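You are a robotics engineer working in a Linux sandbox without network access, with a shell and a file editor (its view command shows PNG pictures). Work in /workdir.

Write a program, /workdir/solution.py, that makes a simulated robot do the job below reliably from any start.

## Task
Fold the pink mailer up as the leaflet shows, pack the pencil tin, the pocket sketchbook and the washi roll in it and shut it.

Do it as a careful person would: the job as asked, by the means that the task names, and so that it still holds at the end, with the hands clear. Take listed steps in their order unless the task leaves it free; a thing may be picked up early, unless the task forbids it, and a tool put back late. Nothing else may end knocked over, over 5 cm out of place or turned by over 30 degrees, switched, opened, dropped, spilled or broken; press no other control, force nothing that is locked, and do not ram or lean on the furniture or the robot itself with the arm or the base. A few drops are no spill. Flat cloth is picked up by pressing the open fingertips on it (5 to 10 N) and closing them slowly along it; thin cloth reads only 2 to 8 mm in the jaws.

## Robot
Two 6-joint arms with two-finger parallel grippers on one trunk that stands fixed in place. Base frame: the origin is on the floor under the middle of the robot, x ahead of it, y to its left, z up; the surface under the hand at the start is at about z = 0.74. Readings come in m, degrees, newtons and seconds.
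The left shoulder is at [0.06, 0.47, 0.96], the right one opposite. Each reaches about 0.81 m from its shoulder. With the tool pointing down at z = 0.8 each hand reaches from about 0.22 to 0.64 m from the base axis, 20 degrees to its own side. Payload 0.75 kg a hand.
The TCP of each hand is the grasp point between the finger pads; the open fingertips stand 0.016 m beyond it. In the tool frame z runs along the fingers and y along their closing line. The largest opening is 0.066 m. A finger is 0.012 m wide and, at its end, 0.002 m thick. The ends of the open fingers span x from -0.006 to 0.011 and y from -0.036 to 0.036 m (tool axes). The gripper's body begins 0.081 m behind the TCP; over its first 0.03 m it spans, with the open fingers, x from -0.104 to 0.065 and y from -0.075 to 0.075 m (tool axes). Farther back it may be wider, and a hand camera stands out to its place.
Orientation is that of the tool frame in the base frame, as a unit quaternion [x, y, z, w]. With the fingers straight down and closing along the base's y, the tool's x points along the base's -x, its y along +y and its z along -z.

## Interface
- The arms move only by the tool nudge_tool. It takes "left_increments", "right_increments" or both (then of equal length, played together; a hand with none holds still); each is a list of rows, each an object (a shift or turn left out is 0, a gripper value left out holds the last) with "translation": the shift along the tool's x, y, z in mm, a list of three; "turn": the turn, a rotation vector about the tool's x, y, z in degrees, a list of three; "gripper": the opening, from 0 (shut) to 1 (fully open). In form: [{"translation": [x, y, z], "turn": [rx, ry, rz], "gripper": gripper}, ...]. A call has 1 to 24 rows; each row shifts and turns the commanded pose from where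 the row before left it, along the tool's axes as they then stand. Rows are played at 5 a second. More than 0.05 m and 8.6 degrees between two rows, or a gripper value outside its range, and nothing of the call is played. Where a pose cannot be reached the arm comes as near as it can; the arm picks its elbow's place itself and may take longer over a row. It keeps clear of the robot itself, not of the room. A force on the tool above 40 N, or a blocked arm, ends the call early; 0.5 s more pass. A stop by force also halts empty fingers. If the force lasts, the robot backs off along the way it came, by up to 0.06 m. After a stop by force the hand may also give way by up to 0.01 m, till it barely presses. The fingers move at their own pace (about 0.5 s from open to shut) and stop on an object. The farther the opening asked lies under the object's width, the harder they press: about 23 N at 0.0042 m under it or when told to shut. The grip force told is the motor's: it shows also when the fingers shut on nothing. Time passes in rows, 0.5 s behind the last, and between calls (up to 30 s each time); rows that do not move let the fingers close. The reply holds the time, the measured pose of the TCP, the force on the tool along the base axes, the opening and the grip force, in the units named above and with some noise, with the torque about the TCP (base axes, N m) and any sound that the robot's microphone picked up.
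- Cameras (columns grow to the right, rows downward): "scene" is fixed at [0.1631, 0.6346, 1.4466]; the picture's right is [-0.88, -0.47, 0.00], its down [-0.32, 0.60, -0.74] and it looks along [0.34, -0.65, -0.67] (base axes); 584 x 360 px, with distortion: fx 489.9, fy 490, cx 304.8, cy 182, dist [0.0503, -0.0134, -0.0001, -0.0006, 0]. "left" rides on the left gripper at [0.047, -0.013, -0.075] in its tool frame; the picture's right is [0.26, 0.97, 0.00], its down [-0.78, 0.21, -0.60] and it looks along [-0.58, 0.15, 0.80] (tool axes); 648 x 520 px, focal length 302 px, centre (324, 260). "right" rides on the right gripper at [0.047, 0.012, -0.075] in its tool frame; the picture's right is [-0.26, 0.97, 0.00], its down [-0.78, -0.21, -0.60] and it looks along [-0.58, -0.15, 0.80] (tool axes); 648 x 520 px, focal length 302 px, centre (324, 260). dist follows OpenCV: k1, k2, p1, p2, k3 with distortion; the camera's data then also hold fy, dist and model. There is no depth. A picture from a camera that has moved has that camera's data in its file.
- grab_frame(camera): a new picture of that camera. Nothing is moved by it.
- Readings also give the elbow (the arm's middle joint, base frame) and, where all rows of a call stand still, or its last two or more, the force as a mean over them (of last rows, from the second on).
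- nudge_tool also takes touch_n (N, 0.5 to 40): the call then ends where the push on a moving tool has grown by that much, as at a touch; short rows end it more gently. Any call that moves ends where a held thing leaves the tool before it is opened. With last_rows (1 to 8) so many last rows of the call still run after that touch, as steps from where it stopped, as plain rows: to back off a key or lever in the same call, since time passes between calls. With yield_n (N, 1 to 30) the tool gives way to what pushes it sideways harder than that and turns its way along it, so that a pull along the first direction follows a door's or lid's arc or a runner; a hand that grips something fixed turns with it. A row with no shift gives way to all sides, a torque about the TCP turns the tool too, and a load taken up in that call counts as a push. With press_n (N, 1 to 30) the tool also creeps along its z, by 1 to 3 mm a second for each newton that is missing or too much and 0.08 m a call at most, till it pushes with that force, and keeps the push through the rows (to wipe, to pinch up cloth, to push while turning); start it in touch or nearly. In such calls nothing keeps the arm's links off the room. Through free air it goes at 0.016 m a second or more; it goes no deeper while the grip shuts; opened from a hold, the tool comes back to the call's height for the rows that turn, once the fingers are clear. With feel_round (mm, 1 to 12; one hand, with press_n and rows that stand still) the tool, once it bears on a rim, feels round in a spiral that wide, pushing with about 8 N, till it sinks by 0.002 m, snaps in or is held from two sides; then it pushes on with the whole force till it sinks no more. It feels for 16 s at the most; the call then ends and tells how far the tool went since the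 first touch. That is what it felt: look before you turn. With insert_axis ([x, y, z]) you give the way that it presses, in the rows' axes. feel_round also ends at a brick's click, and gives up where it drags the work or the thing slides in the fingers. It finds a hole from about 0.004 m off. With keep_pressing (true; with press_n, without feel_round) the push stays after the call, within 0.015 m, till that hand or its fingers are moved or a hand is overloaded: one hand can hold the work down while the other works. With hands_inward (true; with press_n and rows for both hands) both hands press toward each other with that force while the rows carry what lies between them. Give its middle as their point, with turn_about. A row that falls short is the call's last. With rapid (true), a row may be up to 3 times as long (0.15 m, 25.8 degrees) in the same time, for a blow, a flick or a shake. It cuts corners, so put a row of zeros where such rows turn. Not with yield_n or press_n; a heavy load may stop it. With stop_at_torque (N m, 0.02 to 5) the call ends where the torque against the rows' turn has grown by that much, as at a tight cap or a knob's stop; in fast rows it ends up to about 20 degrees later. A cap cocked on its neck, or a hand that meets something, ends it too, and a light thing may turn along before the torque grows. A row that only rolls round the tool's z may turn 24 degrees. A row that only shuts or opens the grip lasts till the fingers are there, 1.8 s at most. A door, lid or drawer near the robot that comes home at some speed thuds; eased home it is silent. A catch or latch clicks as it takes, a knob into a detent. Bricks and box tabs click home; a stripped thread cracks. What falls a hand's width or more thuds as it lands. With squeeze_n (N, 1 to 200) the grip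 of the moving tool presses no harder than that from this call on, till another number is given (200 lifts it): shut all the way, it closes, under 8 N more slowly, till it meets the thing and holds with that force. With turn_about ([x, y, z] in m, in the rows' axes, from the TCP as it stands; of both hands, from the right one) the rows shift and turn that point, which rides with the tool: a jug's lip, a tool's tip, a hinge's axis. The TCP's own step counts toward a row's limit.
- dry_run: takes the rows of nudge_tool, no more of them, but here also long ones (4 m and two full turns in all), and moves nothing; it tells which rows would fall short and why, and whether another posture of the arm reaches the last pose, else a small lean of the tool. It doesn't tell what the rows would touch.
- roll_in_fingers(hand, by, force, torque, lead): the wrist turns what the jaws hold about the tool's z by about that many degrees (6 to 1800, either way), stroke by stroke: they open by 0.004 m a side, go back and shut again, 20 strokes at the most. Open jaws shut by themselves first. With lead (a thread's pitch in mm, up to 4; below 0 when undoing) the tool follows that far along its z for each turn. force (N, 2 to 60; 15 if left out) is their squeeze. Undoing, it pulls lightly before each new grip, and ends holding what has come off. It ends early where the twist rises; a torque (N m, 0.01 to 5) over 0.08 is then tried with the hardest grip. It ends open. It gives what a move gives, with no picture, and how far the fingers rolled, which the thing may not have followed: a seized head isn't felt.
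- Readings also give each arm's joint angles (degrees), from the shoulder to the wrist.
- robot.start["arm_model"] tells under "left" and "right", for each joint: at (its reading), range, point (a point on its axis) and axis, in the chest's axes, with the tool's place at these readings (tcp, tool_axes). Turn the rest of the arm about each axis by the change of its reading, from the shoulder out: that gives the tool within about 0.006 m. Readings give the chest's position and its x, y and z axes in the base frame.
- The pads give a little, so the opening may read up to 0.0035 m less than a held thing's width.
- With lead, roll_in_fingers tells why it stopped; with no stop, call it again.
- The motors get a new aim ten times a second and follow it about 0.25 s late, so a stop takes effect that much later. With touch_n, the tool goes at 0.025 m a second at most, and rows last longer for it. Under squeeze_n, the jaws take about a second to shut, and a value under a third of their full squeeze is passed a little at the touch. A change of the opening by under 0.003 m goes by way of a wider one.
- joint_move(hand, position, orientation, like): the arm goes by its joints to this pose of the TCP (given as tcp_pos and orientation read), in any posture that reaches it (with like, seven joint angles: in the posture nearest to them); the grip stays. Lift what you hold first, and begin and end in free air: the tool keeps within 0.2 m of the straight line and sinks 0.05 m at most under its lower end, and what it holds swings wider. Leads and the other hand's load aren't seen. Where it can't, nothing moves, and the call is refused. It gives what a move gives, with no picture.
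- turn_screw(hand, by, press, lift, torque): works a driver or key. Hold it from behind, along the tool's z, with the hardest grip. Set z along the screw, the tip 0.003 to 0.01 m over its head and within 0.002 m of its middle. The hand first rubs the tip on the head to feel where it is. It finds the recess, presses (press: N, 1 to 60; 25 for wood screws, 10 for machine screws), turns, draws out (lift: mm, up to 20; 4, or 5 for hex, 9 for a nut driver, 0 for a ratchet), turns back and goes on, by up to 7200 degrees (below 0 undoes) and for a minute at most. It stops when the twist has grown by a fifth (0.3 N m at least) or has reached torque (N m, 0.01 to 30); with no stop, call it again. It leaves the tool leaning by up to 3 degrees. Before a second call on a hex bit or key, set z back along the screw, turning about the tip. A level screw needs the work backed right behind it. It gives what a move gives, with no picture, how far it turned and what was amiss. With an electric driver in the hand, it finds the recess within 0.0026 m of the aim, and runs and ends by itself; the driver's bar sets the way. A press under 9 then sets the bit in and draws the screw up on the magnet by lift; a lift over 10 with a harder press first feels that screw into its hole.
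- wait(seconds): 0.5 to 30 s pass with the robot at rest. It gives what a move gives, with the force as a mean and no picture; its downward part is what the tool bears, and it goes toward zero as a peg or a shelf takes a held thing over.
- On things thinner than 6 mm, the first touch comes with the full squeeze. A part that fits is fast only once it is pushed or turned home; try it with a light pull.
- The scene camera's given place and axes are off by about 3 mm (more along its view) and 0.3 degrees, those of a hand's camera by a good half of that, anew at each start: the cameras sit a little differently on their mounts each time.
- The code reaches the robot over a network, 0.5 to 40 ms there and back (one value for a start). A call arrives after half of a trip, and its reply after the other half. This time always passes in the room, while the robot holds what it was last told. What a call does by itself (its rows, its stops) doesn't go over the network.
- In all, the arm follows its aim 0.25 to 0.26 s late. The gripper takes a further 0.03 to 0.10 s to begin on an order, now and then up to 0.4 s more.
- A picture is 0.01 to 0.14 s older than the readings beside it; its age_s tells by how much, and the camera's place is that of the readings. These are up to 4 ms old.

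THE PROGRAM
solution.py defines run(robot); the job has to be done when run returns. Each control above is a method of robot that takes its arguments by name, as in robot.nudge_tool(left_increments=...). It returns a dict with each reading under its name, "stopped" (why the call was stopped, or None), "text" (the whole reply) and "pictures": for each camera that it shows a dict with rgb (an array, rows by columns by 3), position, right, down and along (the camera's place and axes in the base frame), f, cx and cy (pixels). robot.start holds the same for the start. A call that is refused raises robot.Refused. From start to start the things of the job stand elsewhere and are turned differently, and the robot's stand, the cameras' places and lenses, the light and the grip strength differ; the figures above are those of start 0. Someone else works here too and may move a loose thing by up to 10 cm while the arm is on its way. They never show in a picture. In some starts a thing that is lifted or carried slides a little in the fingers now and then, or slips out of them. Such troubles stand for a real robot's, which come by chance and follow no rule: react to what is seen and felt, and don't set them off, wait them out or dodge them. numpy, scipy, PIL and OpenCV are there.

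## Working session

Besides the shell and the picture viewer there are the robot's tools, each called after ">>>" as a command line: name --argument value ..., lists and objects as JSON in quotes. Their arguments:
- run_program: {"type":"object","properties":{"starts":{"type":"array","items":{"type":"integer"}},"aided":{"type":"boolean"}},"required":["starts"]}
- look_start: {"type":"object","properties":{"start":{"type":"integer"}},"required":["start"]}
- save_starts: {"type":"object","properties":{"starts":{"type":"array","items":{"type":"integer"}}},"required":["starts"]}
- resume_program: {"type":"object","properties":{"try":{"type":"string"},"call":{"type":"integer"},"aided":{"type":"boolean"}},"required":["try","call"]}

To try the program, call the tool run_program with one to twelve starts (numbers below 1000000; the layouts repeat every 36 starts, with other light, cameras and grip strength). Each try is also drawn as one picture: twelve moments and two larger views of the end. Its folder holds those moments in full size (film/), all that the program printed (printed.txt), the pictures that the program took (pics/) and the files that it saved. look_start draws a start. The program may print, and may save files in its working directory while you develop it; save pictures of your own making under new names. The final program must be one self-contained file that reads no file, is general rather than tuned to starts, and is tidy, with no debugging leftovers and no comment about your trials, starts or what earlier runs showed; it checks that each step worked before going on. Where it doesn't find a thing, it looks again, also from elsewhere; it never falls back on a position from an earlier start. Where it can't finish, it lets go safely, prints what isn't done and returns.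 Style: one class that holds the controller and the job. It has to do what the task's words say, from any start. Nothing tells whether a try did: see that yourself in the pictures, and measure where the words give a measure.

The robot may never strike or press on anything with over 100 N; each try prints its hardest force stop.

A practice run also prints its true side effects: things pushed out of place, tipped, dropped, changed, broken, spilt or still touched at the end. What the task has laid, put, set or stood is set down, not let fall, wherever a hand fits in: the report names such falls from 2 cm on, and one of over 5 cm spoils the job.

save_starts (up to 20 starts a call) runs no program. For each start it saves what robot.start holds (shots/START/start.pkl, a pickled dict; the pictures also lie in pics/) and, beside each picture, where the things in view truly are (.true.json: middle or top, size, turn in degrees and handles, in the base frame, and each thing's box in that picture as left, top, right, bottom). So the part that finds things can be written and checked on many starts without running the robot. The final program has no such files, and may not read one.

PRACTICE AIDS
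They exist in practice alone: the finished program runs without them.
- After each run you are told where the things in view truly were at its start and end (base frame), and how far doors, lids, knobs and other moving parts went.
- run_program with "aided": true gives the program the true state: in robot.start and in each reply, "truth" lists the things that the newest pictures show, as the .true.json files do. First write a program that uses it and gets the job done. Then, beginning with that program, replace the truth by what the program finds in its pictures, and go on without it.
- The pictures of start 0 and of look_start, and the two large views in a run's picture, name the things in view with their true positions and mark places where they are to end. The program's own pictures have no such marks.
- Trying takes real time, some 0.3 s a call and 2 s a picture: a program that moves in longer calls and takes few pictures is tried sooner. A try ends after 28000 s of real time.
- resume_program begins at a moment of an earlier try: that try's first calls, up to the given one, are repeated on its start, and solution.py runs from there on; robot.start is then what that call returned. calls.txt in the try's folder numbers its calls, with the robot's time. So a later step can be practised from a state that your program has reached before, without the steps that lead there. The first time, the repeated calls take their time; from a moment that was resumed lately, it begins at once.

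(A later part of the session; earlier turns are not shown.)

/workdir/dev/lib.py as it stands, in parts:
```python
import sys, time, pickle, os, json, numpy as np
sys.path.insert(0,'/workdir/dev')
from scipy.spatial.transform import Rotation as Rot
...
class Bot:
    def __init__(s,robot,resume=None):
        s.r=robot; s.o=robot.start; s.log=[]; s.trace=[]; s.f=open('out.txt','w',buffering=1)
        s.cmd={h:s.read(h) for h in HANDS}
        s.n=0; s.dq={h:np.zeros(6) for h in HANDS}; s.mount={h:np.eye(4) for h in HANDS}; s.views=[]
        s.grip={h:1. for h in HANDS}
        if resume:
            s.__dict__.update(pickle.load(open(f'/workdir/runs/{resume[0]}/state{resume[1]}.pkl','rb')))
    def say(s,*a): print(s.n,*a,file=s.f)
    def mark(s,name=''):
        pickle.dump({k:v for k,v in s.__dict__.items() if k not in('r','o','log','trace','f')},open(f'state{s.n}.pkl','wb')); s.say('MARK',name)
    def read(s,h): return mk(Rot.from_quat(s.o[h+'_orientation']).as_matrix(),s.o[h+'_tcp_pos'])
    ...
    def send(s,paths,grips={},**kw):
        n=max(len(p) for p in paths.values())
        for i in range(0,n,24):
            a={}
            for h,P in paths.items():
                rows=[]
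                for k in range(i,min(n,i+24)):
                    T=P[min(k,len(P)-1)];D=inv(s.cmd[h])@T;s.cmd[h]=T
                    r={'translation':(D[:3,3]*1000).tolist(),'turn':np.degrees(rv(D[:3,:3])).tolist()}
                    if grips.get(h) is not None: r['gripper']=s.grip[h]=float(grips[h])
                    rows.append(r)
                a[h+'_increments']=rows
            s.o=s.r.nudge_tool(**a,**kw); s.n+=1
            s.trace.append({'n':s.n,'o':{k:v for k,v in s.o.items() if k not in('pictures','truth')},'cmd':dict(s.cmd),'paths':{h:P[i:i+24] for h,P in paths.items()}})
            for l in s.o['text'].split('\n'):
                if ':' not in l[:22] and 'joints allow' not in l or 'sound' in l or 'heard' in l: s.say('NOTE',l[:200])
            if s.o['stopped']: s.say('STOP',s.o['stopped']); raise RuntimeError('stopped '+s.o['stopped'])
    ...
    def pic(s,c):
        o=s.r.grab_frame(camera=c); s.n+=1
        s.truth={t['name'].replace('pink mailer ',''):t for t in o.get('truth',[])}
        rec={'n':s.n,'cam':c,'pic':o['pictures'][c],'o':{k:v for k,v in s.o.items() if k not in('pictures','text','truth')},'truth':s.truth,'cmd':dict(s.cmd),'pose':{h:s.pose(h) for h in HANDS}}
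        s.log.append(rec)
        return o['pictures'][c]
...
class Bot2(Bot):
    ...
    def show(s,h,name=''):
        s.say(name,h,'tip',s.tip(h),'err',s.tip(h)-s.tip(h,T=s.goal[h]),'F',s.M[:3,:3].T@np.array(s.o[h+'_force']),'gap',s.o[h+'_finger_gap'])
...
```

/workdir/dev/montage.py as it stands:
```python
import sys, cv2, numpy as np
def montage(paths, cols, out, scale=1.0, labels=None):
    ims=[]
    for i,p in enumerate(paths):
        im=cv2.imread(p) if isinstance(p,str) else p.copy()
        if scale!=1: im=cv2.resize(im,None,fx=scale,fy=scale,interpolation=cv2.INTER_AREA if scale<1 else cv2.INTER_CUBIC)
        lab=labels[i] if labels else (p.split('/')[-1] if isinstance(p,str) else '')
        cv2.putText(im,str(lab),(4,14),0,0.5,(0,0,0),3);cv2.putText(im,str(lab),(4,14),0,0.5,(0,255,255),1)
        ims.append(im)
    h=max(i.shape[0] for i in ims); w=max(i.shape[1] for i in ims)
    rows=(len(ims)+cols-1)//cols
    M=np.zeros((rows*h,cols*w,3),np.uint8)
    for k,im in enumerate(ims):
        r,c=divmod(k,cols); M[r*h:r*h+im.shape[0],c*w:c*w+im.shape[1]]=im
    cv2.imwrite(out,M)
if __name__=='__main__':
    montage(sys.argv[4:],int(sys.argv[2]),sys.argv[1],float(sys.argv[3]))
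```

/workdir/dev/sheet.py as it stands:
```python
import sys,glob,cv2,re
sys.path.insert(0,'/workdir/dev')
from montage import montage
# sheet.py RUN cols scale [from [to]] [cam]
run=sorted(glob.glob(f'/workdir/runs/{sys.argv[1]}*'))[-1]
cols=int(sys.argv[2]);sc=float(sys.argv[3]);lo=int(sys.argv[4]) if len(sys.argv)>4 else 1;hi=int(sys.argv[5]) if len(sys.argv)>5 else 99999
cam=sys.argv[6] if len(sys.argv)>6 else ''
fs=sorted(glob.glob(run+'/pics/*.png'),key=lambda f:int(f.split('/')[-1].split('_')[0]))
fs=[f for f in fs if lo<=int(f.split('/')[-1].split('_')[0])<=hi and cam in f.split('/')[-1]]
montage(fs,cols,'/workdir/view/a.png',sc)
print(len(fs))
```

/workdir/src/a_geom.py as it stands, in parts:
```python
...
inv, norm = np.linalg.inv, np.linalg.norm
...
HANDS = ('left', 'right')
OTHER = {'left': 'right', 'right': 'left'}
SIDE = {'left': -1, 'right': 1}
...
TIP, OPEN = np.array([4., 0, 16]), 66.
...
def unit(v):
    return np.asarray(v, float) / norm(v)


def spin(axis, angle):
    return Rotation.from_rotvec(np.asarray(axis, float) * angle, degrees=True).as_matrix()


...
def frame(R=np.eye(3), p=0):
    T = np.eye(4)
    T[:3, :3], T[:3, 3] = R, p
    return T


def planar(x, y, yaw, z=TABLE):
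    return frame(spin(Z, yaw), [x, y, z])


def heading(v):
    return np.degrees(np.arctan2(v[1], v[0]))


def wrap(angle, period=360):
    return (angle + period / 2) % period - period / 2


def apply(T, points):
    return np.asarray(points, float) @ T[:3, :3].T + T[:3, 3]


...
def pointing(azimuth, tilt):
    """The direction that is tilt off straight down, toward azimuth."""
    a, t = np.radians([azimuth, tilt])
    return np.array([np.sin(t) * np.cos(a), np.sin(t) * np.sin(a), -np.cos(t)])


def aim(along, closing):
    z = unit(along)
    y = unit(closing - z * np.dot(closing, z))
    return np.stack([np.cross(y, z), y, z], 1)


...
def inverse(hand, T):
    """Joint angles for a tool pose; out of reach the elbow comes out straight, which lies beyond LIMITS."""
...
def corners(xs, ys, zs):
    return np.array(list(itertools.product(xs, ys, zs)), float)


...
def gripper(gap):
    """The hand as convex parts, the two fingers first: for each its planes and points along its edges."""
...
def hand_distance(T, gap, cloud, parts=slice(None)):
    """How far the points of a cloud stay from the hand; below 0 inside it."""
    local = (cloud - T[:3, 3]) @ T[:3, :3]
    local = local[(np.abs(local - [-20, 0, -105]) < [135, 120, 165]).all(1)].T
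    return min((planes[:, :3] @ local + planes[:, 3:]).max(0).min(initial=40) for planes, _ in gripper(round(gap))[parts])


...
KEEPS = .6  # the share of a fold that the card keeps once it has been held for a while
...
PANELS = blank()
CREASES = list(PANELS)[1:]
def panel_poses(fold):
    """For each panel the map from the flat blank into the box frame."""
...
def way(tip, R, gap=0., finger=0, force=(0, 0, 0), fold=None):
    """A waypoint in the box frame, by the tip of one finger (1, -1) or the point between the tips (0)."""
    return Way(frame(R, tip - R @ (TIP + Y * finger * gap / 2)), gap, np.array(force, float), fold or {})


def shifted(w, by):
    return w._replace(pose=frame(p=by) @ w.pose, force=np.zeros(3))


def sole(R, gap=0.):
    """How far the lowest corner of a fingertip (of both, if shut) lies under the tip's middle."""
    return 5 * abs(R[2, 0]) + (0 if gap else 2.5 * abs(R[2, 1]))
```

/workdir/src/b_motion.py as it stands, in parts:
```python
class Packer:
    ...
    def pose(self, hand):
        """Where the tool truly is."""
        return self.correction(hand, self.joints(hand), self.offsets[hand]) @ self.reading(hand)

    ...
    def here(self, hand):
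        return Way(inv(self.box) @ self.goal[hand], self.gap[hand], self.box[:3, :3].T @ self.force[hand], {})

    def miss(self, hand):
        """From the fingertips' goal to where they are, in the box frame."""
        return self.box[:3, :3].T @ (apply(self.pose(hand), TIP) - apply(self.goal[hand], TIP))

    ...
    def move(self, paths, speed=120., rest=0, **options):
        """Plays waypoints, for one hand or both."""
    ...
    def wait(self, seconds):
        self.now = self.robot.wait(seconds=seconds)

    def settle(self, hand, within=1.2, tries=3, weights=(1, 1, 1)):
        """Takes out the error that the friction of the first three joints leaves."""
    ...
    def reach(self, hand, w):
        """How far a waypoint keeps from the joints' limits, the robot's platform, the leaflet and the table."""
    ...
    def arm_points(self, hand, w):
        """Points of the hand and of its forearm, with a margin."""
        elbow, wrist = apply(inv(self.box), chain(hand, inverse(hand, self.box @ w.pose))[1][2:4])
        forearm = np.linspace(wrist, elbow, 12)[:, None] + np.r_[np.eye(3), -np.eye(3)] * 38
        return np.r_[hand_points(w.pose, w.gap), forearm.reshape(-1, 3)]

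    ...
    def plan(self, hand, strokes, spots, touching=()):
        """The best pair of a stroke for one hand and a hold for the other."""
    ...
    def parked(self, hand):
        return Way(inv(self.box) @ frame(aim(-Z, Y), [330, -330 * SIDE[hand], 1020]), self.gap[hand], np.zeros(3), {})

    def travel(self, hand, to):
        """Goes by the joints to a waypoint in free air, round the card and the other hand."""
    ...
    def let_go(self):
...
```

```bash
cd /workdir; cat >> src/a_geom.py <<'E'


@functools.lru_cache(None)
def patch(name, x, y):
    """Dense points of a panel's outer face round one of its points."""
    outline = PANELS[name].outline
    rim = [np.linspace(a, b, int(norm(a - b) / 1.5) + 2) for a, b in zip(outline, np.roll(outline, -1, 0))]
    grid = corners(*[np.arange(-21, 22, 1.5) + c for c in (x, y)], [1])
    points = np.concatenate(rim + [grid[(grid @ ConvexHull(outline).equations.T).max(1) < 0, :2]])
    return np.c_[points, np.zeros(len(points))]


def touching(w, cloud, away, finger=0):
    """The waypoint moved along away till its finger (0: both) just touches the cloud."""
    local, along = (cloud - w.pose[:3, 3]) @ w.pose[:3, :3], away @ w.pose[:3, :3]
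    shifts = []
    for planes, _ in gripper(round(w.gap))[{1: slice(1), -1: slice(1, 2), 0: slice(2)}[finger]]:
        rate = planes[:, :3] @ along + 1e-9
        t = (local @ planes[:, :3].T + planes[:, 3]) / rate
        enter, leave = t[:, rate > 0].max(1), t[:, rate < 0].min(1)
        shifts += list(leave[enter <= leave])
    return w._replace(pose=frame(p=away * max(shifts, default=0)) @ w.pose)
E
cat > src/c_job.py <<'E'
    # ------------------------------------------------------------ folding

    def placed(self, name, point, fold):
        """A point of a panel's outer face, and the pose of that panel."""
        T = panel_poses({**self.fold, **fold})[name]
        return apply(T, [*point, 0]), T

    def work(self, hand, strokes, spots, panels, force=14.):
        """Plans a stroke, holds the card down with the other hand and goes to the stroke's start."""
        self.let_go()
        stroke, hold = self.plan(hand, strokes, spots, panels)
        if hand_distance(self.here(hand).pose, self.gap[hand], self.arm_points(OTHER[hand], hold)) < 39:
            self.travel(hand, self.parked(hand))
        self.hold(OTHER[hand], hold, force)
        self.travel(hand, stroke[0])
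        return stroke

    def flip(self, hand, crease, name, edges, normal, push, top, spots):
        """Lifts a flat panel by the friction of a finger on its edge, so that it stays off the table."""
        hinge, axis = PANELS[crease].hinge, np.cross(PANELS[crease].out, Z)

        def stroke(edge, lean, finger):
            R = spin(normal, lean) @ aim(pointing(heading(-normal), 8), normal * finger)
            foot = np.array([*edge, sole(R, OPEN)])
            ways = [way(foot + normal * out + Z * up, R, OPEN, finger, force) for out, up, force in (
                (3, 45, 0 * Z), (3, 6, 0 * Z), (3, 0, 0 * Z), (3, 0, -8 * Z),
                (0, 0, -push * normal / 2 - 3 * Z), (0, 0, -push * normal - Z))]
            for a in np.linspace(0, top, 7)[1:]:
                turn = spin(axis, a)
                ways.append(way(hinge + turn @ (foot - hinge), R, OPEN, finger, -push * turn @ normal, {crease: a}))
            return ways + [shifted(ways[-1], normal * 8 + Z * 6), shifted(ways[-1], normal * 8 + Z * 30)]

        strokes = itertools.starmap(stroke, itertools.product(edges, (0, 12, -12, 22, -22, 30, -30), (1, -1)))
        ways = self.work(hand, strokes, spots, [name])
        self.move({hand: ways[1:2]})
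        self.settle(hand, 1.2, 3, (1, 1, 0))
        self.move({hand: ways[2:4]}, 30)
        sunk = min(self.miss(hand)[2], 0)
        ways = [w._replace(pose=frame(p=Z * sunk) @ w.pose) for w in ways]
        held = self.here(self.holding)
        self.move({hand: ways[4:6], self.holding: [held, held._replace(force=held.force + .6 * push * normal)]}, 20, rest=1)
        self.move({hand: ways[6:-2]}, 40)
        self.say('flipped', sunk, self.miss(hand), self.peek(hand))
        self.move({hand: ways[-2:], self.holding: [held]}, 60)

    def lift(self, hand, crease, name, edges, top, spots, push, force=14.):
        """Gets a finger behind the edge of a raised panel, folds it to the angle top and lets the crease set."""
        out = PANELS[crease].out

        def stroke(edge, lean, finger):
            R = spin(out, lean) @ aim(pointing(heading(-out), 8), out * finger)

            def at(a, load=1):
                point, T = self.placed(name, edge, {crease: a})
                steep = spin(np.cross(out, Z), max(a, 77))
                depth = min(11 + sole(R, OPEN), point[2] - 2.5 - sole(R, OPEN)) if a < 77 else 11 + sole(R, OPEN)
                force = -steep[:, 2] * -push * np.interp(a, (40, 70), (2, 1)) * load
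                w = way(point - steep @ out * depth, R, OPEN, finger, force, {crease: a})
                return touching(w, apply(T, patch(name, *edge)), -steep[:, 2], finger)

            start = self.fold[crease]
            ways = [at(a) for a in np.linspace(start, top, int((top - start) / 12) + 2)]
            back = [at(a, 0) for a in np.linspace(top, max(start, top * KEEPS - 8), 5)[1:]]
            return ([shifted(ways[0], out * 8 + Z * 45), shifted(ways[0], out * 8)] + ways
                    + back + [shifted(back[-1], out * 6 + Z * 45)])

        strokes = itertools.starmap(stroke, itertools.product(edges, (0, 12, -12, 24, -24), (1, -1)))
        ways = self.work(hand, strokes, spots, [name], force)
        self.press_through(hand, ways, 5)

    def press_through(self, hand, ways, back):
        self.move({hand: ways[1:2]})
        self.settle(hand, 2, 2)
        self.move({hand: ways[2:-back]}, 70)
        self.wait(10)
        self.say('pressed', self.miss(hand), self.miss(self.holding), self.peek(hand))
        self.move({hand: ways[-back:]}, 80)

    def swing(self, hand, name, points, top, spots, push):
        """Pushes an ear or a wing round its upright crease with shut fingers."""
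        inward = 90 + 90 * SIDE[hand]
        sense = np.sign(self.placed(name, (0, 0), {name: 0})[1][1, 2]) * SIDE[hand]

        def stroke(point, tilt, first, last, roll):
            def at(a, load=1):
                spot, T = self.placed(name, point, {name: a})
                azimuth = inward + sense * np.interp(a, (0, 140), (first, last))
                R = aim(pointing(azimuth, tilt), spin(Z, azimuth + roll) @ X)
                w = way(spot, R, 0, 0, T[:3, 2] * push * load, {name: a})
                return touching(w, apply(T, patch(name, *point)), -T[:3, 2])

            start = self.fold[name]
            ways = [at(a) for a in np.linspace(start, top, int((top - start) / 20) + 2)]
            back = [at(a, 0) for a in np.linspace(top, max(start, top * KEEPS - 8), 4)[1:]]
            near = shifted(ways[0], -unit(ways[0].force) * 8)
            return [shifted(near, -near.pose[:3, 2] * 45), near] + ways + back + [shifted(back[-1], -back[-1].pose[:3, 2] * 45)]

        strokes = itertools.starmap(stroke, itertools.product(points, (45, 55, 35), (-20, 0), (15, 30, 0), (90, 270, 0, 180)))
        self.press_through(hand, self.work(hand, strokes, spots, [name]), 4)
E
cat > dev/harness.py <<'E'
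import sys, pickle, traceback, time, os
sys.path.insert(0, '/workdir/dev')
PARTS = sorted(f for f in os.listdir('/workdir/src') if f.endswith('.py'))
SOURCE = '\n'.join(open('/workdir/src/' + f).read() for f in PARTS)
open('/tmp/joined.py', 'w').write(SOURCE)
exec(compile(SOURCE, '/tmp/joined.py', 'exec'))
np.set_printoptions(precision=1, suppress=True, linewidth=200)
def ab(k): return ''.join(w[0] for w in k.split()).upper()
def mm(T): T = T.copy(); T[:3, 3] *= 1000; return T

class Counting:
    def __init__(s, robot, dev): s.r, s.dev, s.start, s.Refused = robot, dev, robot.start, getattr(robot, 'Refused', Exception)
    def __getattr__(s, k):
        def call(**a):
            o = getattr(s.r, k)(**a); d = s.dev; d.n += 1
            for l in o.get('text', '').split('\n'):
                if k != 'grab_frame' and (':' not in l[:22] and 'joints allow' not in l or 'sound' in l or 'heard' in l): d.say('NOTE', l[:160])
            if o.get('stopped'): d.say('STOP', o['stopped'])
            if k == 'grab_frame':
                d.truth = {t['name'].replace('pink mailer ', ''): t for t in o.get('truth', [])}
                d.log.append(dict(n=d.n, cam=a['camera'], pic=o['pictures'][a['camera']], truth=d.truth,
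                                  now={k: v for k, v in d.now.items() if k not in ('pictures', 'truth', 'text')},
                                  state=pickle.loads(pickle.dumps(d.state()))))
            return o
        return call

class Dev(Packer):
    def __init__(s, robot, resume=None):
        s.n, s.log, s.f, s.t0 = 0, [], open('out.txt', 'w', buffering=1), time.time()
        super().__init__(Counting(robot, s))
        if resume:
            st = pickle.load(open(f'/workdir/runs/{resume[0]}/state{resume[1]}.pkl', 'rb'))
            if 'dq' in st:
                s.offsets, s.box, s.n, s.bias, s.going = st['dq'], mm(st['M']), st['n'], st['bias'], st['dirn']
                s.mount = {h: mm(T) for h, T in st['mount'].items()}
                s.commanded = {h: mm(T) for h, T in st['cmd'].items()}; s.goal = {h: mm(T) for h, T in st['goal'].items()}
                s.gap = {h: g * OPEN for h, g in st['grip'].items()}
                s.truebox = planar(366, -65, -102); s.O = s.box @ inv(s.truebox)
            else: s.__dict__.update(st)
    def state(s): return {k: v for k, v in s.__dict__.items() if k not in ('robot', 'now', 'log', 'f', 't0', 'truth')}
    def say(s, *a): print(s.n, *[round(float(x), 1) if isinstance(x, float) else x for x in a], file=s.f)
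    def mark(s, name=''):
        pickle.dump(s.state(), open(f'state{s.n}.pkl', 'wb')); s.say('MARK', name, f'{time.time() - s.t0:.0f}s')
    def true_state(s, cams, fold, box):
        truth = {}
        for c in cams:
            s.robot.grab_frame(camera=c); truth.update(s.truth)
        fold = {**fold, **{k: t['now'] for k, t in truth.items() if k in CREASES}}
        A, B = [], []
        for k, t in truth.items():
            if k in CREASES and PANELS[k].parent == 'base':
                A.append(PANELS[k].hinge[:2]); B.append(np.array(t['pivot'][:2]) * 1000)
        m = truth.get('pink mailer')
        if m:
            yaw = m['yaw']
            A.append([0, 0]); B.append(np.array(m['centre'][:2]) * 1000)
            A, B = np.array(A), np.array(B); a, b = A - A.mean(0), B - B.mean(0)
            if len(A) > 3: yaw += np.clip(wrap(np.degrees(np.arctan2((a[:, 0] * b[:, 1] - a[:, 1] * b[:, 0]).sum(), (a * b).sum())) - yaw), -.5, .5)
            box = planar(*(B.mean(0) - spin(Z, yaw)[:2, :2] @ A.mean(0)), yaw)
        return fold, box, m
    def peek(s, *cams):
        fold, box, m = s.true_state(cams or ['scene'], s.fold, s.truebox)
        D = inv(s.truebox) @ box
        return {ab(k): round(v) for k, v in fold.items() if abs(v - s.fold[k]) > .9}, D[:2, 3], round(heading(D[:, 0]), 1), m and m['tilt']
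    def look(s):
        s.fold, s.truebox, m = s.true_state(['scene', 'left', 'right'], s.fold, s.truebox)
        s.box = s.O @ s.truebox
        s.say('LOOK', {ab(k): round(v) for k, v in s.fold.items() if abs(v) > .9}, s.box[:2, 3], heading(s.box[:, 0]), m and m['tilt'])

def dev(resume=None, cls=None):
    def deco(f):
        def run(robot):
            d = (cls or Dev)(robot, resume)
            try: f(d)
            except Exception: d.say(traceback.format_exc()[-900:])
            d.mark('end'); pickle.dump(d.log, open('log.pkl', 'wb'))
        return run
    return deco
E
cat > solution.py <<'E'
import sys; sys.path.insert(0,'/workdir/dev')
from harness import *
@dev(('011_start29',36))
def run(s):
    for h in HANDS: s.move({h:[shifted(s.here(h),Z*80)]})
    for h in HANDS: s.travel(h,s.parked(h))
    s.look();s.mark()
    spots=[(-20,0),(-40,0),(-20,20),(-40,-15)]
    s.flip('right','back wall','right lid wing',[(103,196.5)],np.array([.34,.94,0]),4,22,spots)
    s.look();s.mark()
    s.lift('right','back wall','right lid wing',[(103,196.5)],112,spots,1.)
    s.look();s.mark()
    s.lift('right','back wall','right lid wing',[(103,196.5)],150,[(-138,30),(-140,15)],1.,20)
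    s.look();s.mark()
E
grep -n "" runs/011_start29/calls.txt | sed -n '34,38p' | cut -c1-200
```

```text
34:34 59.1 s nudge_tool
35:35 61.2 s nudge_tool
36:36 61.3 s grab_frame
```

>>> resume_program --try "011_start29" --call 36 --aided true

```text
start 29: the program ran to its end; ended at 193 s after 64 calls; force stops 0; side effects: parcel left side is still touched; picture: runs/023_start29/film.png
truly, at the start (base frame, m): pink mailer middle [0.366, -0.065, 0.741], turned -102.0 degrees; pencil tin middle [0.52, 0.273, 0.754], turned -90.0 degrees; pink mailer inside top [0.37, -0.066, 0.743], turned -102.0 degrees; pocket sketchbook middle [0.367, 0.285, 0.754], turned -11.0 degrees; washi roll middle [0.445, 0.279, 0.754], turned -95.0 degrees; pink mailer front wall middle [0.286, -0.048, 0.741], turned to 0.0 degrees (shut 90.0, open 0.0); pink mailer back wall middle [0.448, -0.083, 0.741], turned to -0.0 degrees (shut 90.0, open 0.0); pink mailer right outer wall middle [0.342, -0.178, 0.741], turned to -0.0 degrees (shut 90.0, open 0.0); pink mailer right front ear middle [0.265, -0.148, 0.741], turned to -0.0 degrees (shut 90.0, open 0.0); order board middle [0.445, 0.279, 0.745], turned -95.0 degrees; pink mailer left front ear middle [0.308, 0.052, 0.741], turned to -0.0 degrees (shut 90.0, open 0.0); pink mailer left outer wall middle [0.39, 0.047, 0.741], turned to -0.0 degrees (shut 90.0, open 0.0); pink mailer right back ear middle [0.425, -0.182, 0.741], turned to 0.0 degrees (shut 90.0, open 0.0); pink mailer right wall top middle [0.335, -0.212, 0.741], turned to -0.0 degrees (shut 90.0, open 0.0); pink mailer left back ear middle [0.468, 0.018, 0.741], turned to 0.0 degrees (shut 90.0, open 0.0); pink mailer left wall top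 middle [0.398, 0.081, 0.741], turned to -0.0 degrees (shut 90.0, open 0.0)
truly, at the end (base frame, m): pink mailer middle [0.364, -0.064, 0.742], turned -102.0 degrees; pencil tin middle [0.52, 0.273, 0.754], turned -90.0 degrees; pink mailer inside top [0.368, -0.065, 0.743], turned -102.0 degrees; pocket sketchbook middle [0.367, 0.285, 0.754], turned -11.0 degrees; pink mailer left wall top middle [0.397, 0.082, 0.741], turned to 1.2 degrees (shut 90.0, open 0.0); pink mailer left inner wall middle [0.404, 0.115, 0.742], turned to -0.0 degrees (shut 90.0, open 0.0); pink mailer left outer wall middle [0.389, 0.048, 0.741], turned to -0.1 degrees (shut 90.0, open 0.0); pink mailer left back ear middle [0.466, 0.018, 0.742], turned to 0.0 degrees (shut 90.0, open 0.0); pink mailer left front ear middle [0.307, 0.053, 0.742], turned to 0.0 degrees (shut 90.0, open 0.0); pink mailer left lid wing middle [0.545, -0.007, 0.742], turned to 0.0 degrees (shut 90.0, open 0.0); pink mailer back wall middle [0.446, -0.082, 0.742], turned to 0.2 degrees (shut 90.0, open 0.0); pink mailer front wall middle [0.284, -0.047, 0.742], turned to 0.9 degrees (shut 90.0, open 0.0); order board middle [0.445, 0.279, 0.745], turned -95.0 degrees; pink mailer right back ear middle [0.422, -0.182, 0.742], turned to 0.0 degrees (shut 90.0, open 0.0); pink mailer right outer wall middle [0.34, -0.177, 0.742], turned to 0.1 degrees (shut 90.0, open 0.0); pink mailer right wall top middle [0.332, -0.211, 0.742], turned to -0.0 degrees (shut 90.0, open 0.0)
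truly, parts that move: pink mailer front wall turns from 90 (shut) to 0 (open) degrees: 0 at the start, 0 to 1 on the way, 0.9 at the end; pink mailer back wall turns from 90 (shut) to 0 (open) degrees: -0 at the start, -0 to 0.3 on the way, 0.2 at the end; pink mailer right outer wall turns from 90 (shut) to 0 (open) degrees: -0 at the start, -0 to 0.2 on the way, 0.1 at the end; pink mailer right front ear turns from 90 (shut) to 0 (open) degrees: -0 at the start, -0 to -0 on the way, -0 at the end; pink mailer left front ear turns from 90 (shut) to 0 (open) degrees: -0 at the start, -0 to -0 on the way, 0 at the end; pink mailer left outer wall turns from 90 (shut) to 0 (open) degrees: -0 at the start, -0.1 to -0 on the way, -0.1 at the end; pink mailer right back ear turns from 90 (shut) to 0 (open) degrees: 0 at the start, 0 to 0 on the way, 0 at the end; pink mailer right wall top turns from 90 (shut) to 0 (open) degrees: -0 at the start, -0 to -0 on the way, -0 at the end
```

```bash
cd /workdir; ./o
```

```text
38 travel left 31 14 17
39 travel right 33 14 12
43 LOOK {} [367.5 -58.8] -100.5 0
43 MARK 7s
43 plan right 10.0
43 travel left 31 14 26
48 travel right 30 14 19
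57 flipped 0 [ -8. -13.7 -6.2] ({'FW': 1, 'TF': -1, 'RLW': 1}, ([ 0.7, -1. ]), (-1.0), 0)
61 LOOK {'FW': 1, 'TF': -1, 'RLW': 1} [366.4 -59.3] -101.6 0
61 MARK 30s
63 plan right 8.1
63 travel left 30 14 32
68 travel right 34 14 25
78 pressed [-1. -3.7 3.1] [ 0. 2. -0.8] ({}, ([0., 0.]), (-0.0), 0)
82 LOOK {'TF': -1} [366.4 -59.3] -101.6 0
82 MARK 75s
84 plan right 10.0
84 travel left 19 14 29
90 travel right 35 14 5
96 pressed [ 0.9 -2.2 -1.3] [-2.3 -0.4 -2.3] ({'LWT': 1}, ([-0.2, -0.9]), (-0.4), 0)
100 LOOK {'TF': -1, 'LWT': 1} [365.6 -59.1] -102.1 0
100 MARK 105s
100 MARK end 105s
```

```bash
cd /workdir; ls runs/023_start29/pics; python dev/sheet.py 023 3 0.8 57 78
```

```text
047_right.json
047_right.png
053_scene.json
053_scene.png
054_left.json
054_left.png
055_right.json
055_right.png
073_right.json
073_right.png
075_scene.json
075_scene.png
076_left.json
076_left.png
077_right.json
077_right.png
099_right.json
099_right.png
101_scene.json
101_scene.png
102_left.json
102_left.png
103_right.json
103_right.png
120_right.json
120_right.png
122_scene.json
122_scene.png
123_left.json
123_left.png
124_right.json
124_right.png
4
```

View /workdir/view/a.png

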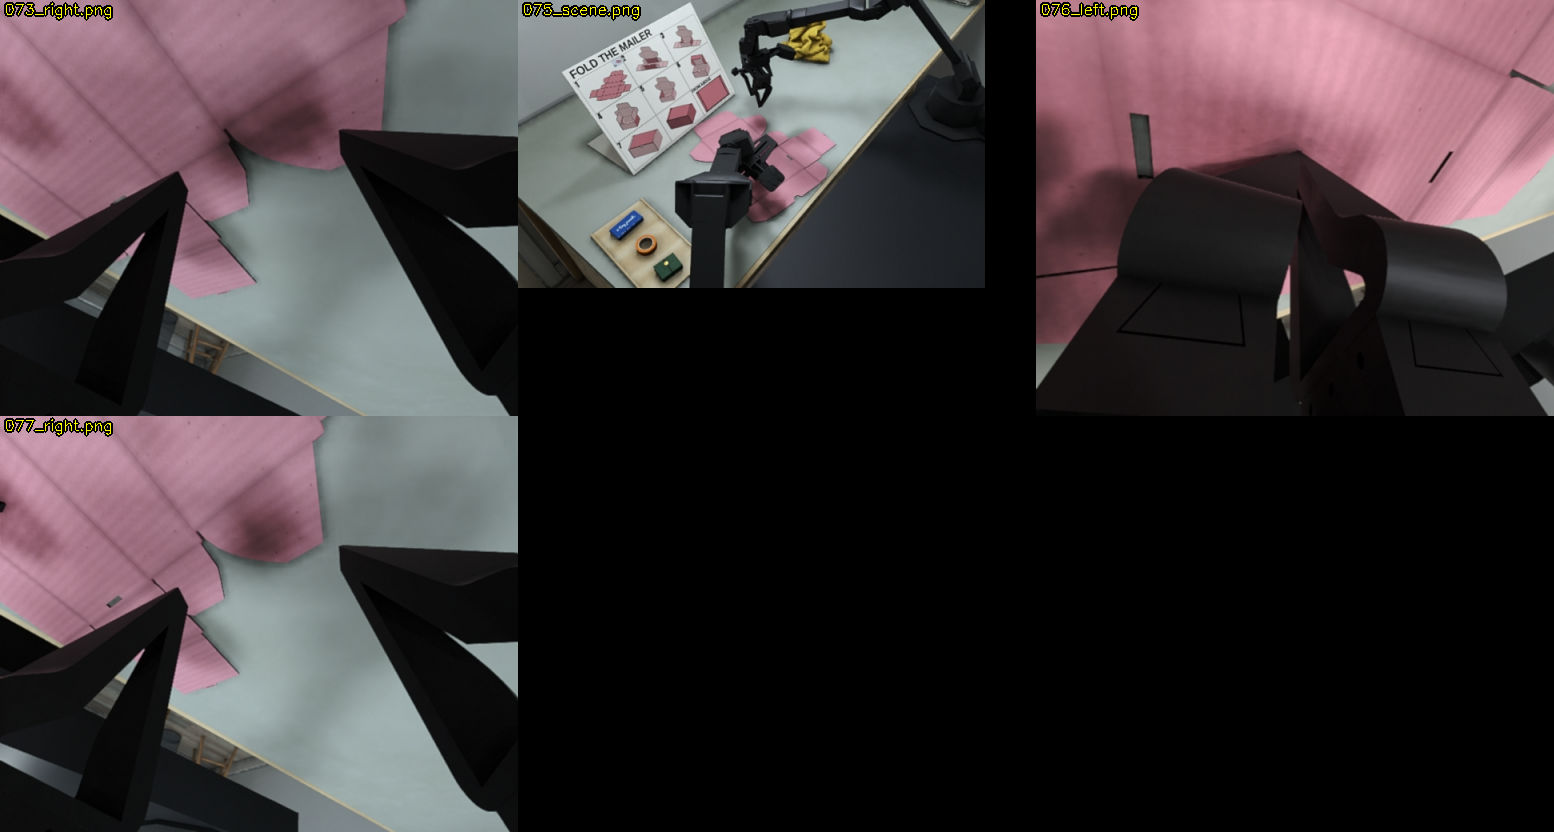

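```bash
cd /workdir; sed -n '37,60p' runs/023_start29/calls.txt | tr '\n' ';'; python - <<'E'
import re
p='src/c_job.py';s=open(p).read()
s=s.replace("""        sunk = min(self.miss(hand)[2], 0)
""","""        sunk = min(self.miss(hand)[2], 0)
        self.say('landed', self.miss(hand), inverse(hand, self.goal[hand]), ways[2].pose[:3, 2] * 100)
""")
s=s.replace("""        self.move({hand: ways[6:-2]}, 40)
""","""        self.say('loaded', self.miss(hand), self.peek(hand))
        for w in ways[6:-2]:
            self.move({hand: [w]}, 40)
            self.say('arc', self.miss(hand), self.peek(hand))
""")
open(p,'w').write(s)
E
cat > solution.py <<'E'
import sys; sys.path.insert(0,'/workdir/dev')
from harness import *
@dev(('023_start29',43))
def run(s):
    spots=[(-20,0),(-40,0),(-20,20),(-40,-15)]
    s.flip('right','back wall','right lid wing',[(103,196.5)],np.array([.34,.94,0]),4,22,spots)
    s.look();s.mark()
E
```

```text
37 62.8 s nudge_tool;38 64.2 s nudge_tool;39 68.3 s nudge_tool;40 71.5 s nudge_tool;41 71.5 s grab_frame;42 71.5 s grab_frame;43 71.5 s grab_frame;44 77.0 s nudge_tool;45 82.3 s nudge_tool;46 83.9 s nudge_tool;47 85.0 s nudge_tool;48 86.1 s nudge_tool;49 90.7 s nudge_tool;50 91.6 s nudge_tool;51 92.3 s nudge_tool;52 93.1 s nudge_tool;53 93.8 s nudge_tool;54 94.7 s nudge_tool;55 95.8 s nudge_tool;56 98.8 s nudge_tool;57 98.8 s grab_frame;58 99.9 s nudge_tool;59 100.0 s grab_frame;60 100.0 s grab_frame;
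```

>>> resume_program --try "023_start29" --call 43 --aided true

```text
start 29: the program ran to its end; ended at 103 s after 30 calls; force stops 0; side effects: parcel is still touched; picture: runs/024_start29/film.png
truly, at the start (base frame, m): pink mailer middle [0.366, -0.065, 0.741], turned -102.0 degrees; pencil tin middle [0.52, 0.273, 0.754], turned -90.0 degrees; pink mailer inside top [0.37, -0.066, 0.743], turned -102.0 degrees; pocket sketchbook middle [0.367, 0.285, 0.754], turned -11.0 degrees; washi roll middle [0.445, 0.279, 0.754], turned -95.0 degrees; pink mailer front wall middle [0.286, -0.048, 0.741], turned to 0.0 degrees (shut 90.0, open 0.0); pink mailer back wall middle [0.448, -0.083, 0.741], turned to -0.0 degrees (shut 90.0, open 0.0); pink mailer right outer wall middle [0.342, -0.178, 0.741], turned to -0.0 degrees (shut 90.0, open 0.0); pink mailer right front ear middle [0.265, -0.148, 0.741], turned to -0.0 degrees (shut 90.0, open 0.0); order board middle [0.445, 0.279, 0.745], turned -95.0 degrees; pink mailer left front ear middle [0.308, 0.052, 0.741], turned to -0.0 degrees (shut 90.0, open 0.0); pink mailer left outer wall middle [0.39, 0.047, 0.741], turned to -0.0 degrees (shut 90.0, open 0.0); pink mailer right back ear middle [0.425, -0.182, 0.741], turned to 0.0 degrees (shut 90.0, open 0.0); pink mailer right wall top middle [0.335, -0.212, 0.741], turned to -0.0 degrees (shut 90.0, open 0.0); pink mailer left back ear middle [0.468, 0.018, 0.741], turned to 0.0 degrees (shut 90.0, open 0.0); pink mailer left wall top middle [0.398, 0.081, 0.741], turned to -0.0 degrees (shut 90.0, open 0.0)
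truly, at the end (base frame, m): pink mailer middle [0.366, -0.065, 0.741], turned -102.0 degrees; pencil tin middle [0.52, 0.273, 0.754], turned -90.0 degrees; pink mailer inside top [0.37, -0.066, 0.743], turned -102.0 degrees; pocket sketchbook middle [0.367, 0.285, 0.754], turned -11.0 degrees; washi roll middle [0.445, 0.279, 0.754], turned -95.0 degrees; pink mailer front wall middle [0.285, -0.048, 0.742], turned to 1.0 degrees (shut 90.0, open 0.0); pink mailer left outer wall middle [0.389, 0.048, 0.741], turned to 0.0 degrees (shut 90.0, open 0.0); pink mailer back wall middle [0.447, -0.082, 0.742], turned to 0.3 degrees (shut 90.0, open 0.0); pink mailer right lid wing middle [0.507, -0.191, 0.742], turned to 1.2 degrees (shut 90.0, open 0.0); pink mailer left front ear middle [0.307, 0.052, 0.742], turned to 0.0 degrees (shut 90.0, open 0.0); pink mailer right back ear middle [0.425, -0.182, 0.742], turned to 0.0 degrees (shut 90.0, open 0.0); pink mailer lid middle [0.527, -0.098, 0.742], turned to -0.0 degrees (shut 90.0, open 0.0); pink mailer right outer wall middle [0.342, -0.177, 0.742], turned to 0.0 degrees (shut 90.0, open 0.0); pink mailer right front ear middle [0.265, -0.149, 0.742], turned to 0.0 degrees (shut 90.0, open 0.0); pink mailer tuck flap middle [0.603, -0.114, 0.742], turned to -1.0 degrees (shut 90.0, open 0.0); pink mailer right wall top middle [0.335, -0.212, 0.742], turned to -0.0 degrees (shut 90.0, open 0.0)
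truly, parts that move: pink mailer front wall turns from 90 (shut) to 0 (open) degrees: 0 at the start, 0 to 1 on the way, 1 at the end; pink mailer back wall turns from 90 (shut) to 0 (open) degrees: -0 at the start, -0 to 0.9 on the way, 0.3 at the end; pink mailer right outer wall turns from 90 (shut) to 0 (open) degrees: -0 at the start, -0 to 0.2 on the way, 0 at the end; pink mailer right front ear turns from 90 (shut) to 0 (open) degrees: -0 at the start, -0 to -0 on the way, 0 at the end; pink mailer left front ear turns from 90 (shut) to 0 (open) degrees: -0 at the start, -0 to -0 on the way, 0 at the end; pink mailer left outer wall turns from 90 (shut) to 0 (open) degrees: -0 at the start, -0 to -0 on the way, 0 at the end; pink mailer right back ear turns from 90 (shut) to 0 (open) degrees: 0 at the start, 0 to 0 on the way, 0 at the end; pink mailer right wall top turns from 90 (shut) to 0 (open) degrees: -0 at the start, -0 to -0 on the way, -0 at the end
```

```bash
cd /workdir; ./o
```

```text
43 plan right 10.0
43 travel left 31 14 26
48 travel right 30 14 19
54 landed [-0.5 2. 2. ] [ 29.4 54.6 60.5 7.4 69.2 146.9] [ -4.7 -13.1 -99. ]
56 loaded [-0.8 1.3 1.9] ({'FW': 1}, ([0.3, 0.1]), (0.0), 0)
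58 arc [ 1.7 -1. -3.7] ({'FW': 1, 'TF': -1, 'RLW': 2}, ([ 0.6, -0.6]), (-0.8), 0)
60 arc [-11.8 -17.5 -5.6] ({'FW': 1, 'TF': -1, 'RLW': 1}, ([ 0.6, -0.4]), (-1.0), 0)
62 arc [-10.5 -16.3 -6.1] ({'FW': 1, 'TF': -1, 'RLW': 1}, ([ 0.6, -0.4]), (-1.0), 0)
64 arc [ -9.8 -15.5 -5.9] ({'FW': 1, 'TF': -1, 'RLW': 1}, ([ 0.6, -0.4]), (-1.0), 0)
66 arc [ -8.5 -14.3 -5.3] ({'FW': 1, 'TF': -1, 'RLW': 1}, ([ 0.6, -0.4]), (-1.0), 0)
68 arc [ -8. -13.9 -6.5] ({'FW': 1, 'TF': -1, 'RLW': 1}, ([ 0.6, -0.4]), (-1.0), 0)
69 flipped 0 [ -8. -13.9 -6.5] ({'FW': 1, 'TF': -1, 'RLW': 1}, ([ 0.6, -0.4]), (-1.0), 0)
73 LOOK {'FW': 1, 'TF': -1, 'RLW': 1} [367. -59.3] -101.6 0
73 MARK 28s
73 MARK end 28s
```

```bash
cd /workdir; cat > dev/show.py <<'E'
import sys,glob,pickle,cv2,numpy as np
sys.path.insert(0,'/workdir/dev')
from montage import montage
# show.py RUN cols scale n,n,n [x0,y0,x1,y1]
run=sorted(glob.glob(f'/workdir/runs/{sys.argv[1]}*'))[-1]
log=pickle.load(open(run+'/log.pkl','rb'))
ns=[int(x) for x in sys.argv[4].split(',')] if len(sys.argv)>4 and sys.argv[4]!='all' else [r['n'] for r in log]
c=[int(x) for x in sys.argv[5].split(',')] if len(sys.argv)>5 else None
rs=[r for r in log if r['n'] in ns]
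ims=[np.ascontiguousarray((r['pic']['rgb'][c[1]:c[3],c[0]:c[2]] if c else r['pic']['rgb'])[:,:,::-1]) for r in rs]
montage(ims,int(sys.argv[2]),'/workdir/view/a.png',float(sys.argv[3]),[f"{r['n']} {r['cam']}" for r in rs])
print([(r['n'],r['cam'][0]) for r in log])
E
python dev/show.py 024 3 2.5 56,58,60 330,80,530,260
```

```text
[(56, 'r'), (58, 'r'), (60, 'r'), (62, 'r'), (64, 'r'), (66, 'r'), (68, 'r'), (69, 'r'), (71, 's'), (72, 'l'), (73, 'r')]
```

View /workdir/view/a.png

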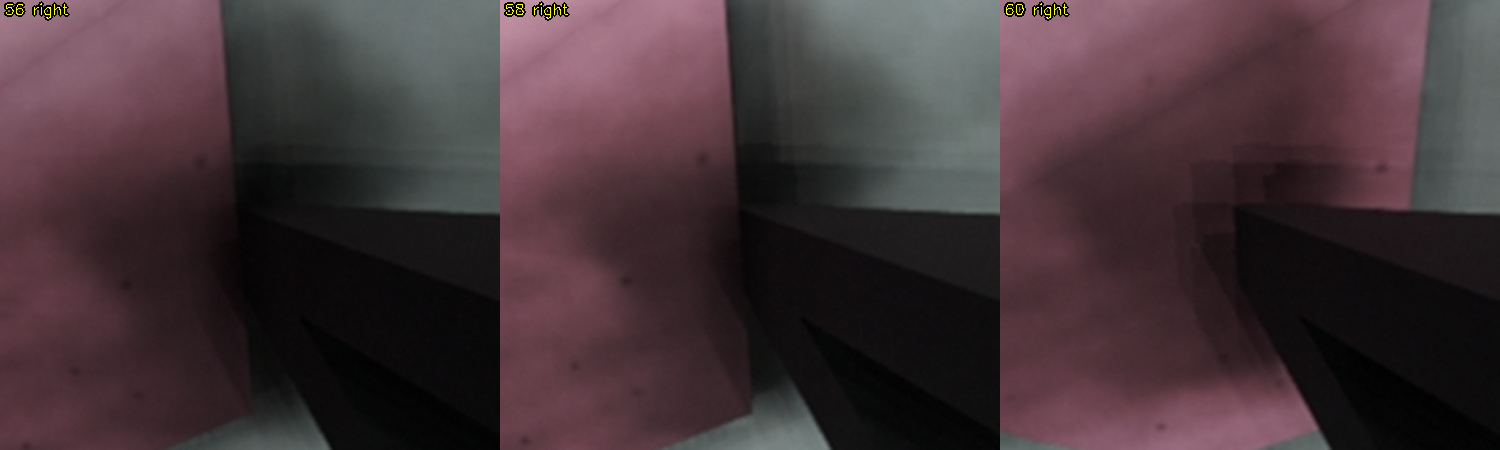

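```bash
cd /workdir; cat > solution.py <<'E'
import sys; sys.path.insert(0,'/workdir/dev')
from harness import *
@dev(('023_start29',43))
def run(s):
    R=aim(pointing(0,24),Y*-1);s.hold('left',way(np.array([-20,0,4.]),R))
    hand='right';normal=np.array([.34,.94,0]);hinge=PANELS['back wall'].hinge;axis=X
    R=aim(pointing(heading(-normal),8),normal);f=1
    if s.reach(hand,way(np.array([103,196.5,0]),R,OPEN,f))<3: R=aim(pointing(heading(-normal),8),-normal);f=-1
    foot=np.array([103,196.5,0])
    W=lambda o,u,F=0*Z:way(foot+normal*o+Z*u,R,OPEN,f,F)
    s.travel(hand,W(3,45));s.mark()
    for o in (-10,12):
        s.move({hand:[W(o,20),W(o,8)]});s.move({hand:[W(o,0),W(o,0,-8*Z)]},30);s.say('probe',o,s.miss(hand));s.move({hand:[W(o,20)]})
    def ang():
        s.robot.grab_frame(camera='right');return {ab(k):s.truth[k]['now'] for k in('back wall','lid','right lid wing') if k in s.truth}
    for N,D in((4,8),(4,14),(7,12)):
        s.look()
        s.move({hand:[W(3,30),W(3,6)]});s.settle(hand,1.2,3,(1,1,0))
        s.move({hand:[W(3,0),W(3,0,-D*Z)]},30);s.say('land',N,D,s.miss(hand))
        held=s.here('left');held=held._replace(force=-14*Z)
        s.move({hand:[W(0,0,-N*normal/2-D*Z/2),W(0,0,-N*normal-Z*D/4)],'left':[held,held._replace(force=held.force+.6*N*normal)]},20,rest=1);s.say('load',s.miss(hand),ang())
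        for a in (1,2,3,4,5,6,8,11,15):
            turn=spin(axis,a);p=hinge+turn@(foot-hinge)
            s.move({hand:[way(p,R,OPEN,f,-N*turn@normal)]},30);m=s.miss(hand);s.say(a,p+m,ang())
            if m[1]<-10: break
        s.move({hand:[W(10,60)],'left':[held]})
E
```

```text
(no output)
```

>>> resume_program --try "023_start29" --call 43 --aided true

```text
start 29: the program ran to its end; ended at 117 s after 74 calls; force stops 0; side effects: parcel is still touched; picture: runs/025_start29/film.png
truly, at the start (base frame, m): pink mailer middle [0.366, -0.065, 0.741], turned -102.0 degrees; pencil tin middle [0.52, 0.273, 0.754], turned -90.0 degrees; pink mailer inside top [0.37, -0.066, 0.743], turned -102.0 degrees; pocket sketchbook middle [0.367, 0.285, 0.754], turned -11.0 degrees; washi roll middle [0.445, 0.279, 0.754], turned -95.0 degrees; pink mailer front wall middle [0.286, -0.048, 0.741], turned to 0.0 degrees (shut 90.0, open 0.0); pink mailer back wall middle [0.448, -0.083, 0.741], turned to -0.0 degrees (shut 90.0, open 0.0); pink mailer right outer wall middle [0.342, -0.178, 0.741], turned to -0.0 degrees (shut 90.0, open 0.0); pink mailer right front ear middle [0.265, -0.148, 0.741], turned to -0.0 degrees (shut 90.0, open 0.0); order board middle [0.445, 0.279, 0.745], turned -95.0 degrees; pink mailer left front ear middle [0.308, 0.052, 0.741], turned to -0.0 degrees (shut 90.0, open 0.0); pink mailer left outer wall middle [0.39, 0.047, 0.741], turned to -0.0 degrees (shut 90.0, open 0.0); pink mailer right back ear middle [0.425, -0.182, 0.741], turned to 0.0 degrees (shut 90.0, open 0.0); pink mailer right wall top middle [0.335, -0.212, 0.741], turned to -0.0 degrees (shut 90.0, open 0.0); pink mailer left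 back ear middle [0.468, 0.018, 0.741], turned to 0.0 degrees (shut 90.0, open 0.0); pink mailer left wall top middle [0.398, 0.081, 0.741], turned to -0.0 degrees (shut 90.0, open 0.0)
truly, at the end (base frame, m): pink mailer middle [0.365, -0.065, 0.741], turned -103.0 degrees; pencil tin middle [0.52, 0.273, 0.754], turned -90.0 degrees; pink mailer inside top [0.369, -0.066, 0.743], turned -103.0 degrees; pocket sketchbook middle [0.367, 0.285, 0.754], turned -11.0 degrees; washi roll middle [0.445, 0.279, 0.754], turned -95.0 degrees; pink mailer right lid wing middle [0.504, -0.194, 0.742], turned to 0.2 degrees (shut 90.0, open 0.0); pink mailer left outer wall middle [0.39, 0.047, 0.741], turned to 0.0 degrees (shut 90.0, open 0.0); pink mailer front wall middle [0.284, -0.047, 0.742], turned to 0.9 degrees (shut 90.0, open 0.0); pink mailer back wall middle [0.446, -0.083, 0.742], turned to 0.4 degrees (shut 90.0, open 0.0); pink mailer left front ear middle [0.308, 0.053, 0.742], turned to 0.0 degrees (shut 90.0, open 0.0); pink mailer left back ear middle [0.467, 0.017, 0.742], turned to 0.0 degrees (shut 90.0, open 0.0); pink mailer left wall top middle [0.398, 0.081, 0.742], turned to -0.0 degrees (shut 90.0, open 0.0); pink mailer right back ear middle [0.422, -0.183, 0.742], turned to 0.0 degrees (shut 90.0, open 0.0); pink mailer lid middle [0.525, -0.101, 0.742], turned to -0.4 degrees (shut 90.0, open 0.0); pink mailer tuck flap middle [0.601, -0.118, 0.742], turned to -0.2 degrees (shut 90.0, open 0.0); pink mailer right outer wall middle [0.34, -0.177, 0.742], turned to 0.3 degrees (shut 90.0, open 0.0)
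truly, parts that move: pink mailer front wall turns from 90 (shut) to 0 (open) degrees: 0 at the start, 0 to 1 on the way, 0.9 at the end; pink mailer back wall turns from 90 (shut) to 0 (open) degrees: -0 at the start, -0 to 7.4 on the way, 0.4 at the end; pink mailer right outer wall turns from 90 (shut) to 0 (open) degrees: -0 at the start, -0 to 0.3 on the way, 0.3 at the end; pink mailer right front ear turns from 90 (shut) to 0 (open) degrees: -0 at the start, -0 to -0 on the way, 0 at the end; pink mailer left front ear turns from 90 (shut) to 0 (open) degrees: -0 at the start, -0 to -0 on the way, 0 at the end; pink mailer left outer wall turns from 90 (shut) to 0 (open) degrees: -0 at the start, -0 to -0 on the way, 0 at the end; pink mailer right back ear turns from 90 (shut) to 0 (open) degrees: 0 at the start, 0 to 0 on the way, 0 at the end; pink mailer right wall top turns from 90 (shut) to 0 (open) degrees: -0 at the start, -0 to -0 on the way, -0 at the end
```

```bash
cd /workdir; ./o
```

```text
43 travel left 35 14 13
46 travel right 30 14 19
47 MARK 7s
49 probe -10 [-2.1 -2.4 4.3]
52 probe 12 [ 1.2 -1.2 2. ]
56 LOOK {'FW': 1} [367.8 -59.1] -100.5 0
61 land 4 8 [-3.6 -2.5 4.5]
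63 load [-2.4 -0.3 4.4] {'BW': 0.2, 'L': -0.3, 'RLW': -0.1}
65 1 [ 99.8 193.2 5.1] {'BW': 0.2, 'L': -0.2, 'RLW': -0.1}
67 2 [ 98.8 189.9 5.2] {'BW': 0.2, 'L': -0.2, 'RLW': -0.1}
69 3 [ 97.5 185.8 5.2] {'BW': 0.2, 'L': -0.2, 'RLW': -0.1}
73 LOOK {'FW': 1} [368. -59.3] -100.8 0
76 land 4 14 [0.1 0.8 1.8]
78 load [0.2 0.4 2. ] {'BW': 0.2, 'L': -0.2, 'RLW': -0.0}
80 1 [105.3 195.1 2.3] {'BW': 0.1, 'L': -0.2, 'RLW': 0.1}
82 2 [105.6 195. 2.5] {'BW': 0.2, 'L': -0.2, 'RLW': 0.2}
84 3 [105.9 194.7 3.4] {'BW': 0.5, 'L': -0.2, 'RLW': 0.4}
86 4 [105.9 194.8 6.1] {'BW': 0.8, 'L': -0.2, 'RLW': 3.3}
88 5 [106.6 194.2 8.1] {'BW': 0.9, 'L': -0.2, 'RLW': 2.3}
90 6 [ 92.3 178.4 9.1] {'BW': 0.3, 'L': -0.2, 'RLW': 1.2}
94 LOOK {'FW': 1, 'RLW': 1} [367. -60.1] -101.6 0
96 land 7 12 [1.5 0.1 1.7]
98 load [ 1.2 -0.1 1.8] {'BW': 0.3, 'L': -0.1, 'RLW': 1.2}
100 1 [105.5 195.1 2. ] {'BW': 0.2, 'L': -0.1, 'RLW': 1.6}
102 2 [106.1 194.6 2.1] {'BW': 0.2, 'L': -0.1, 'RLW': 1.7}
104 3 [106.3 194.4 4.2] {'BW': 0.9, 'L': -0.0, 'RLW': 1.9}
106 4 [106.6 193.9 5.1] {'BW': 1.1, 'L': 0.2, 'RLW': 2.3}
108 5 [106.8 193.8 8.5] {'BW': 1.8, 'L': 1.2, 'RLW': 2.9}
110 6 [107. 193.5 10.8] {'BW': 2.2, 'L': 1.7, 'RLW': 3.3}
112 8 [107.1 193.1 14.7] {'BW': 3.1, 'L': 2.7, 'RLW': 4.1}
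114 11 [107.2 192.2 22.6] {'BW': 5.0, 'L': 4.2, 'RLW': 5.3}
116 15 [107.2 190.1 32.5] {'BW': 7.4, 'L': 6.6, 'RLW': 7.1}
117 MARK end 54s
```

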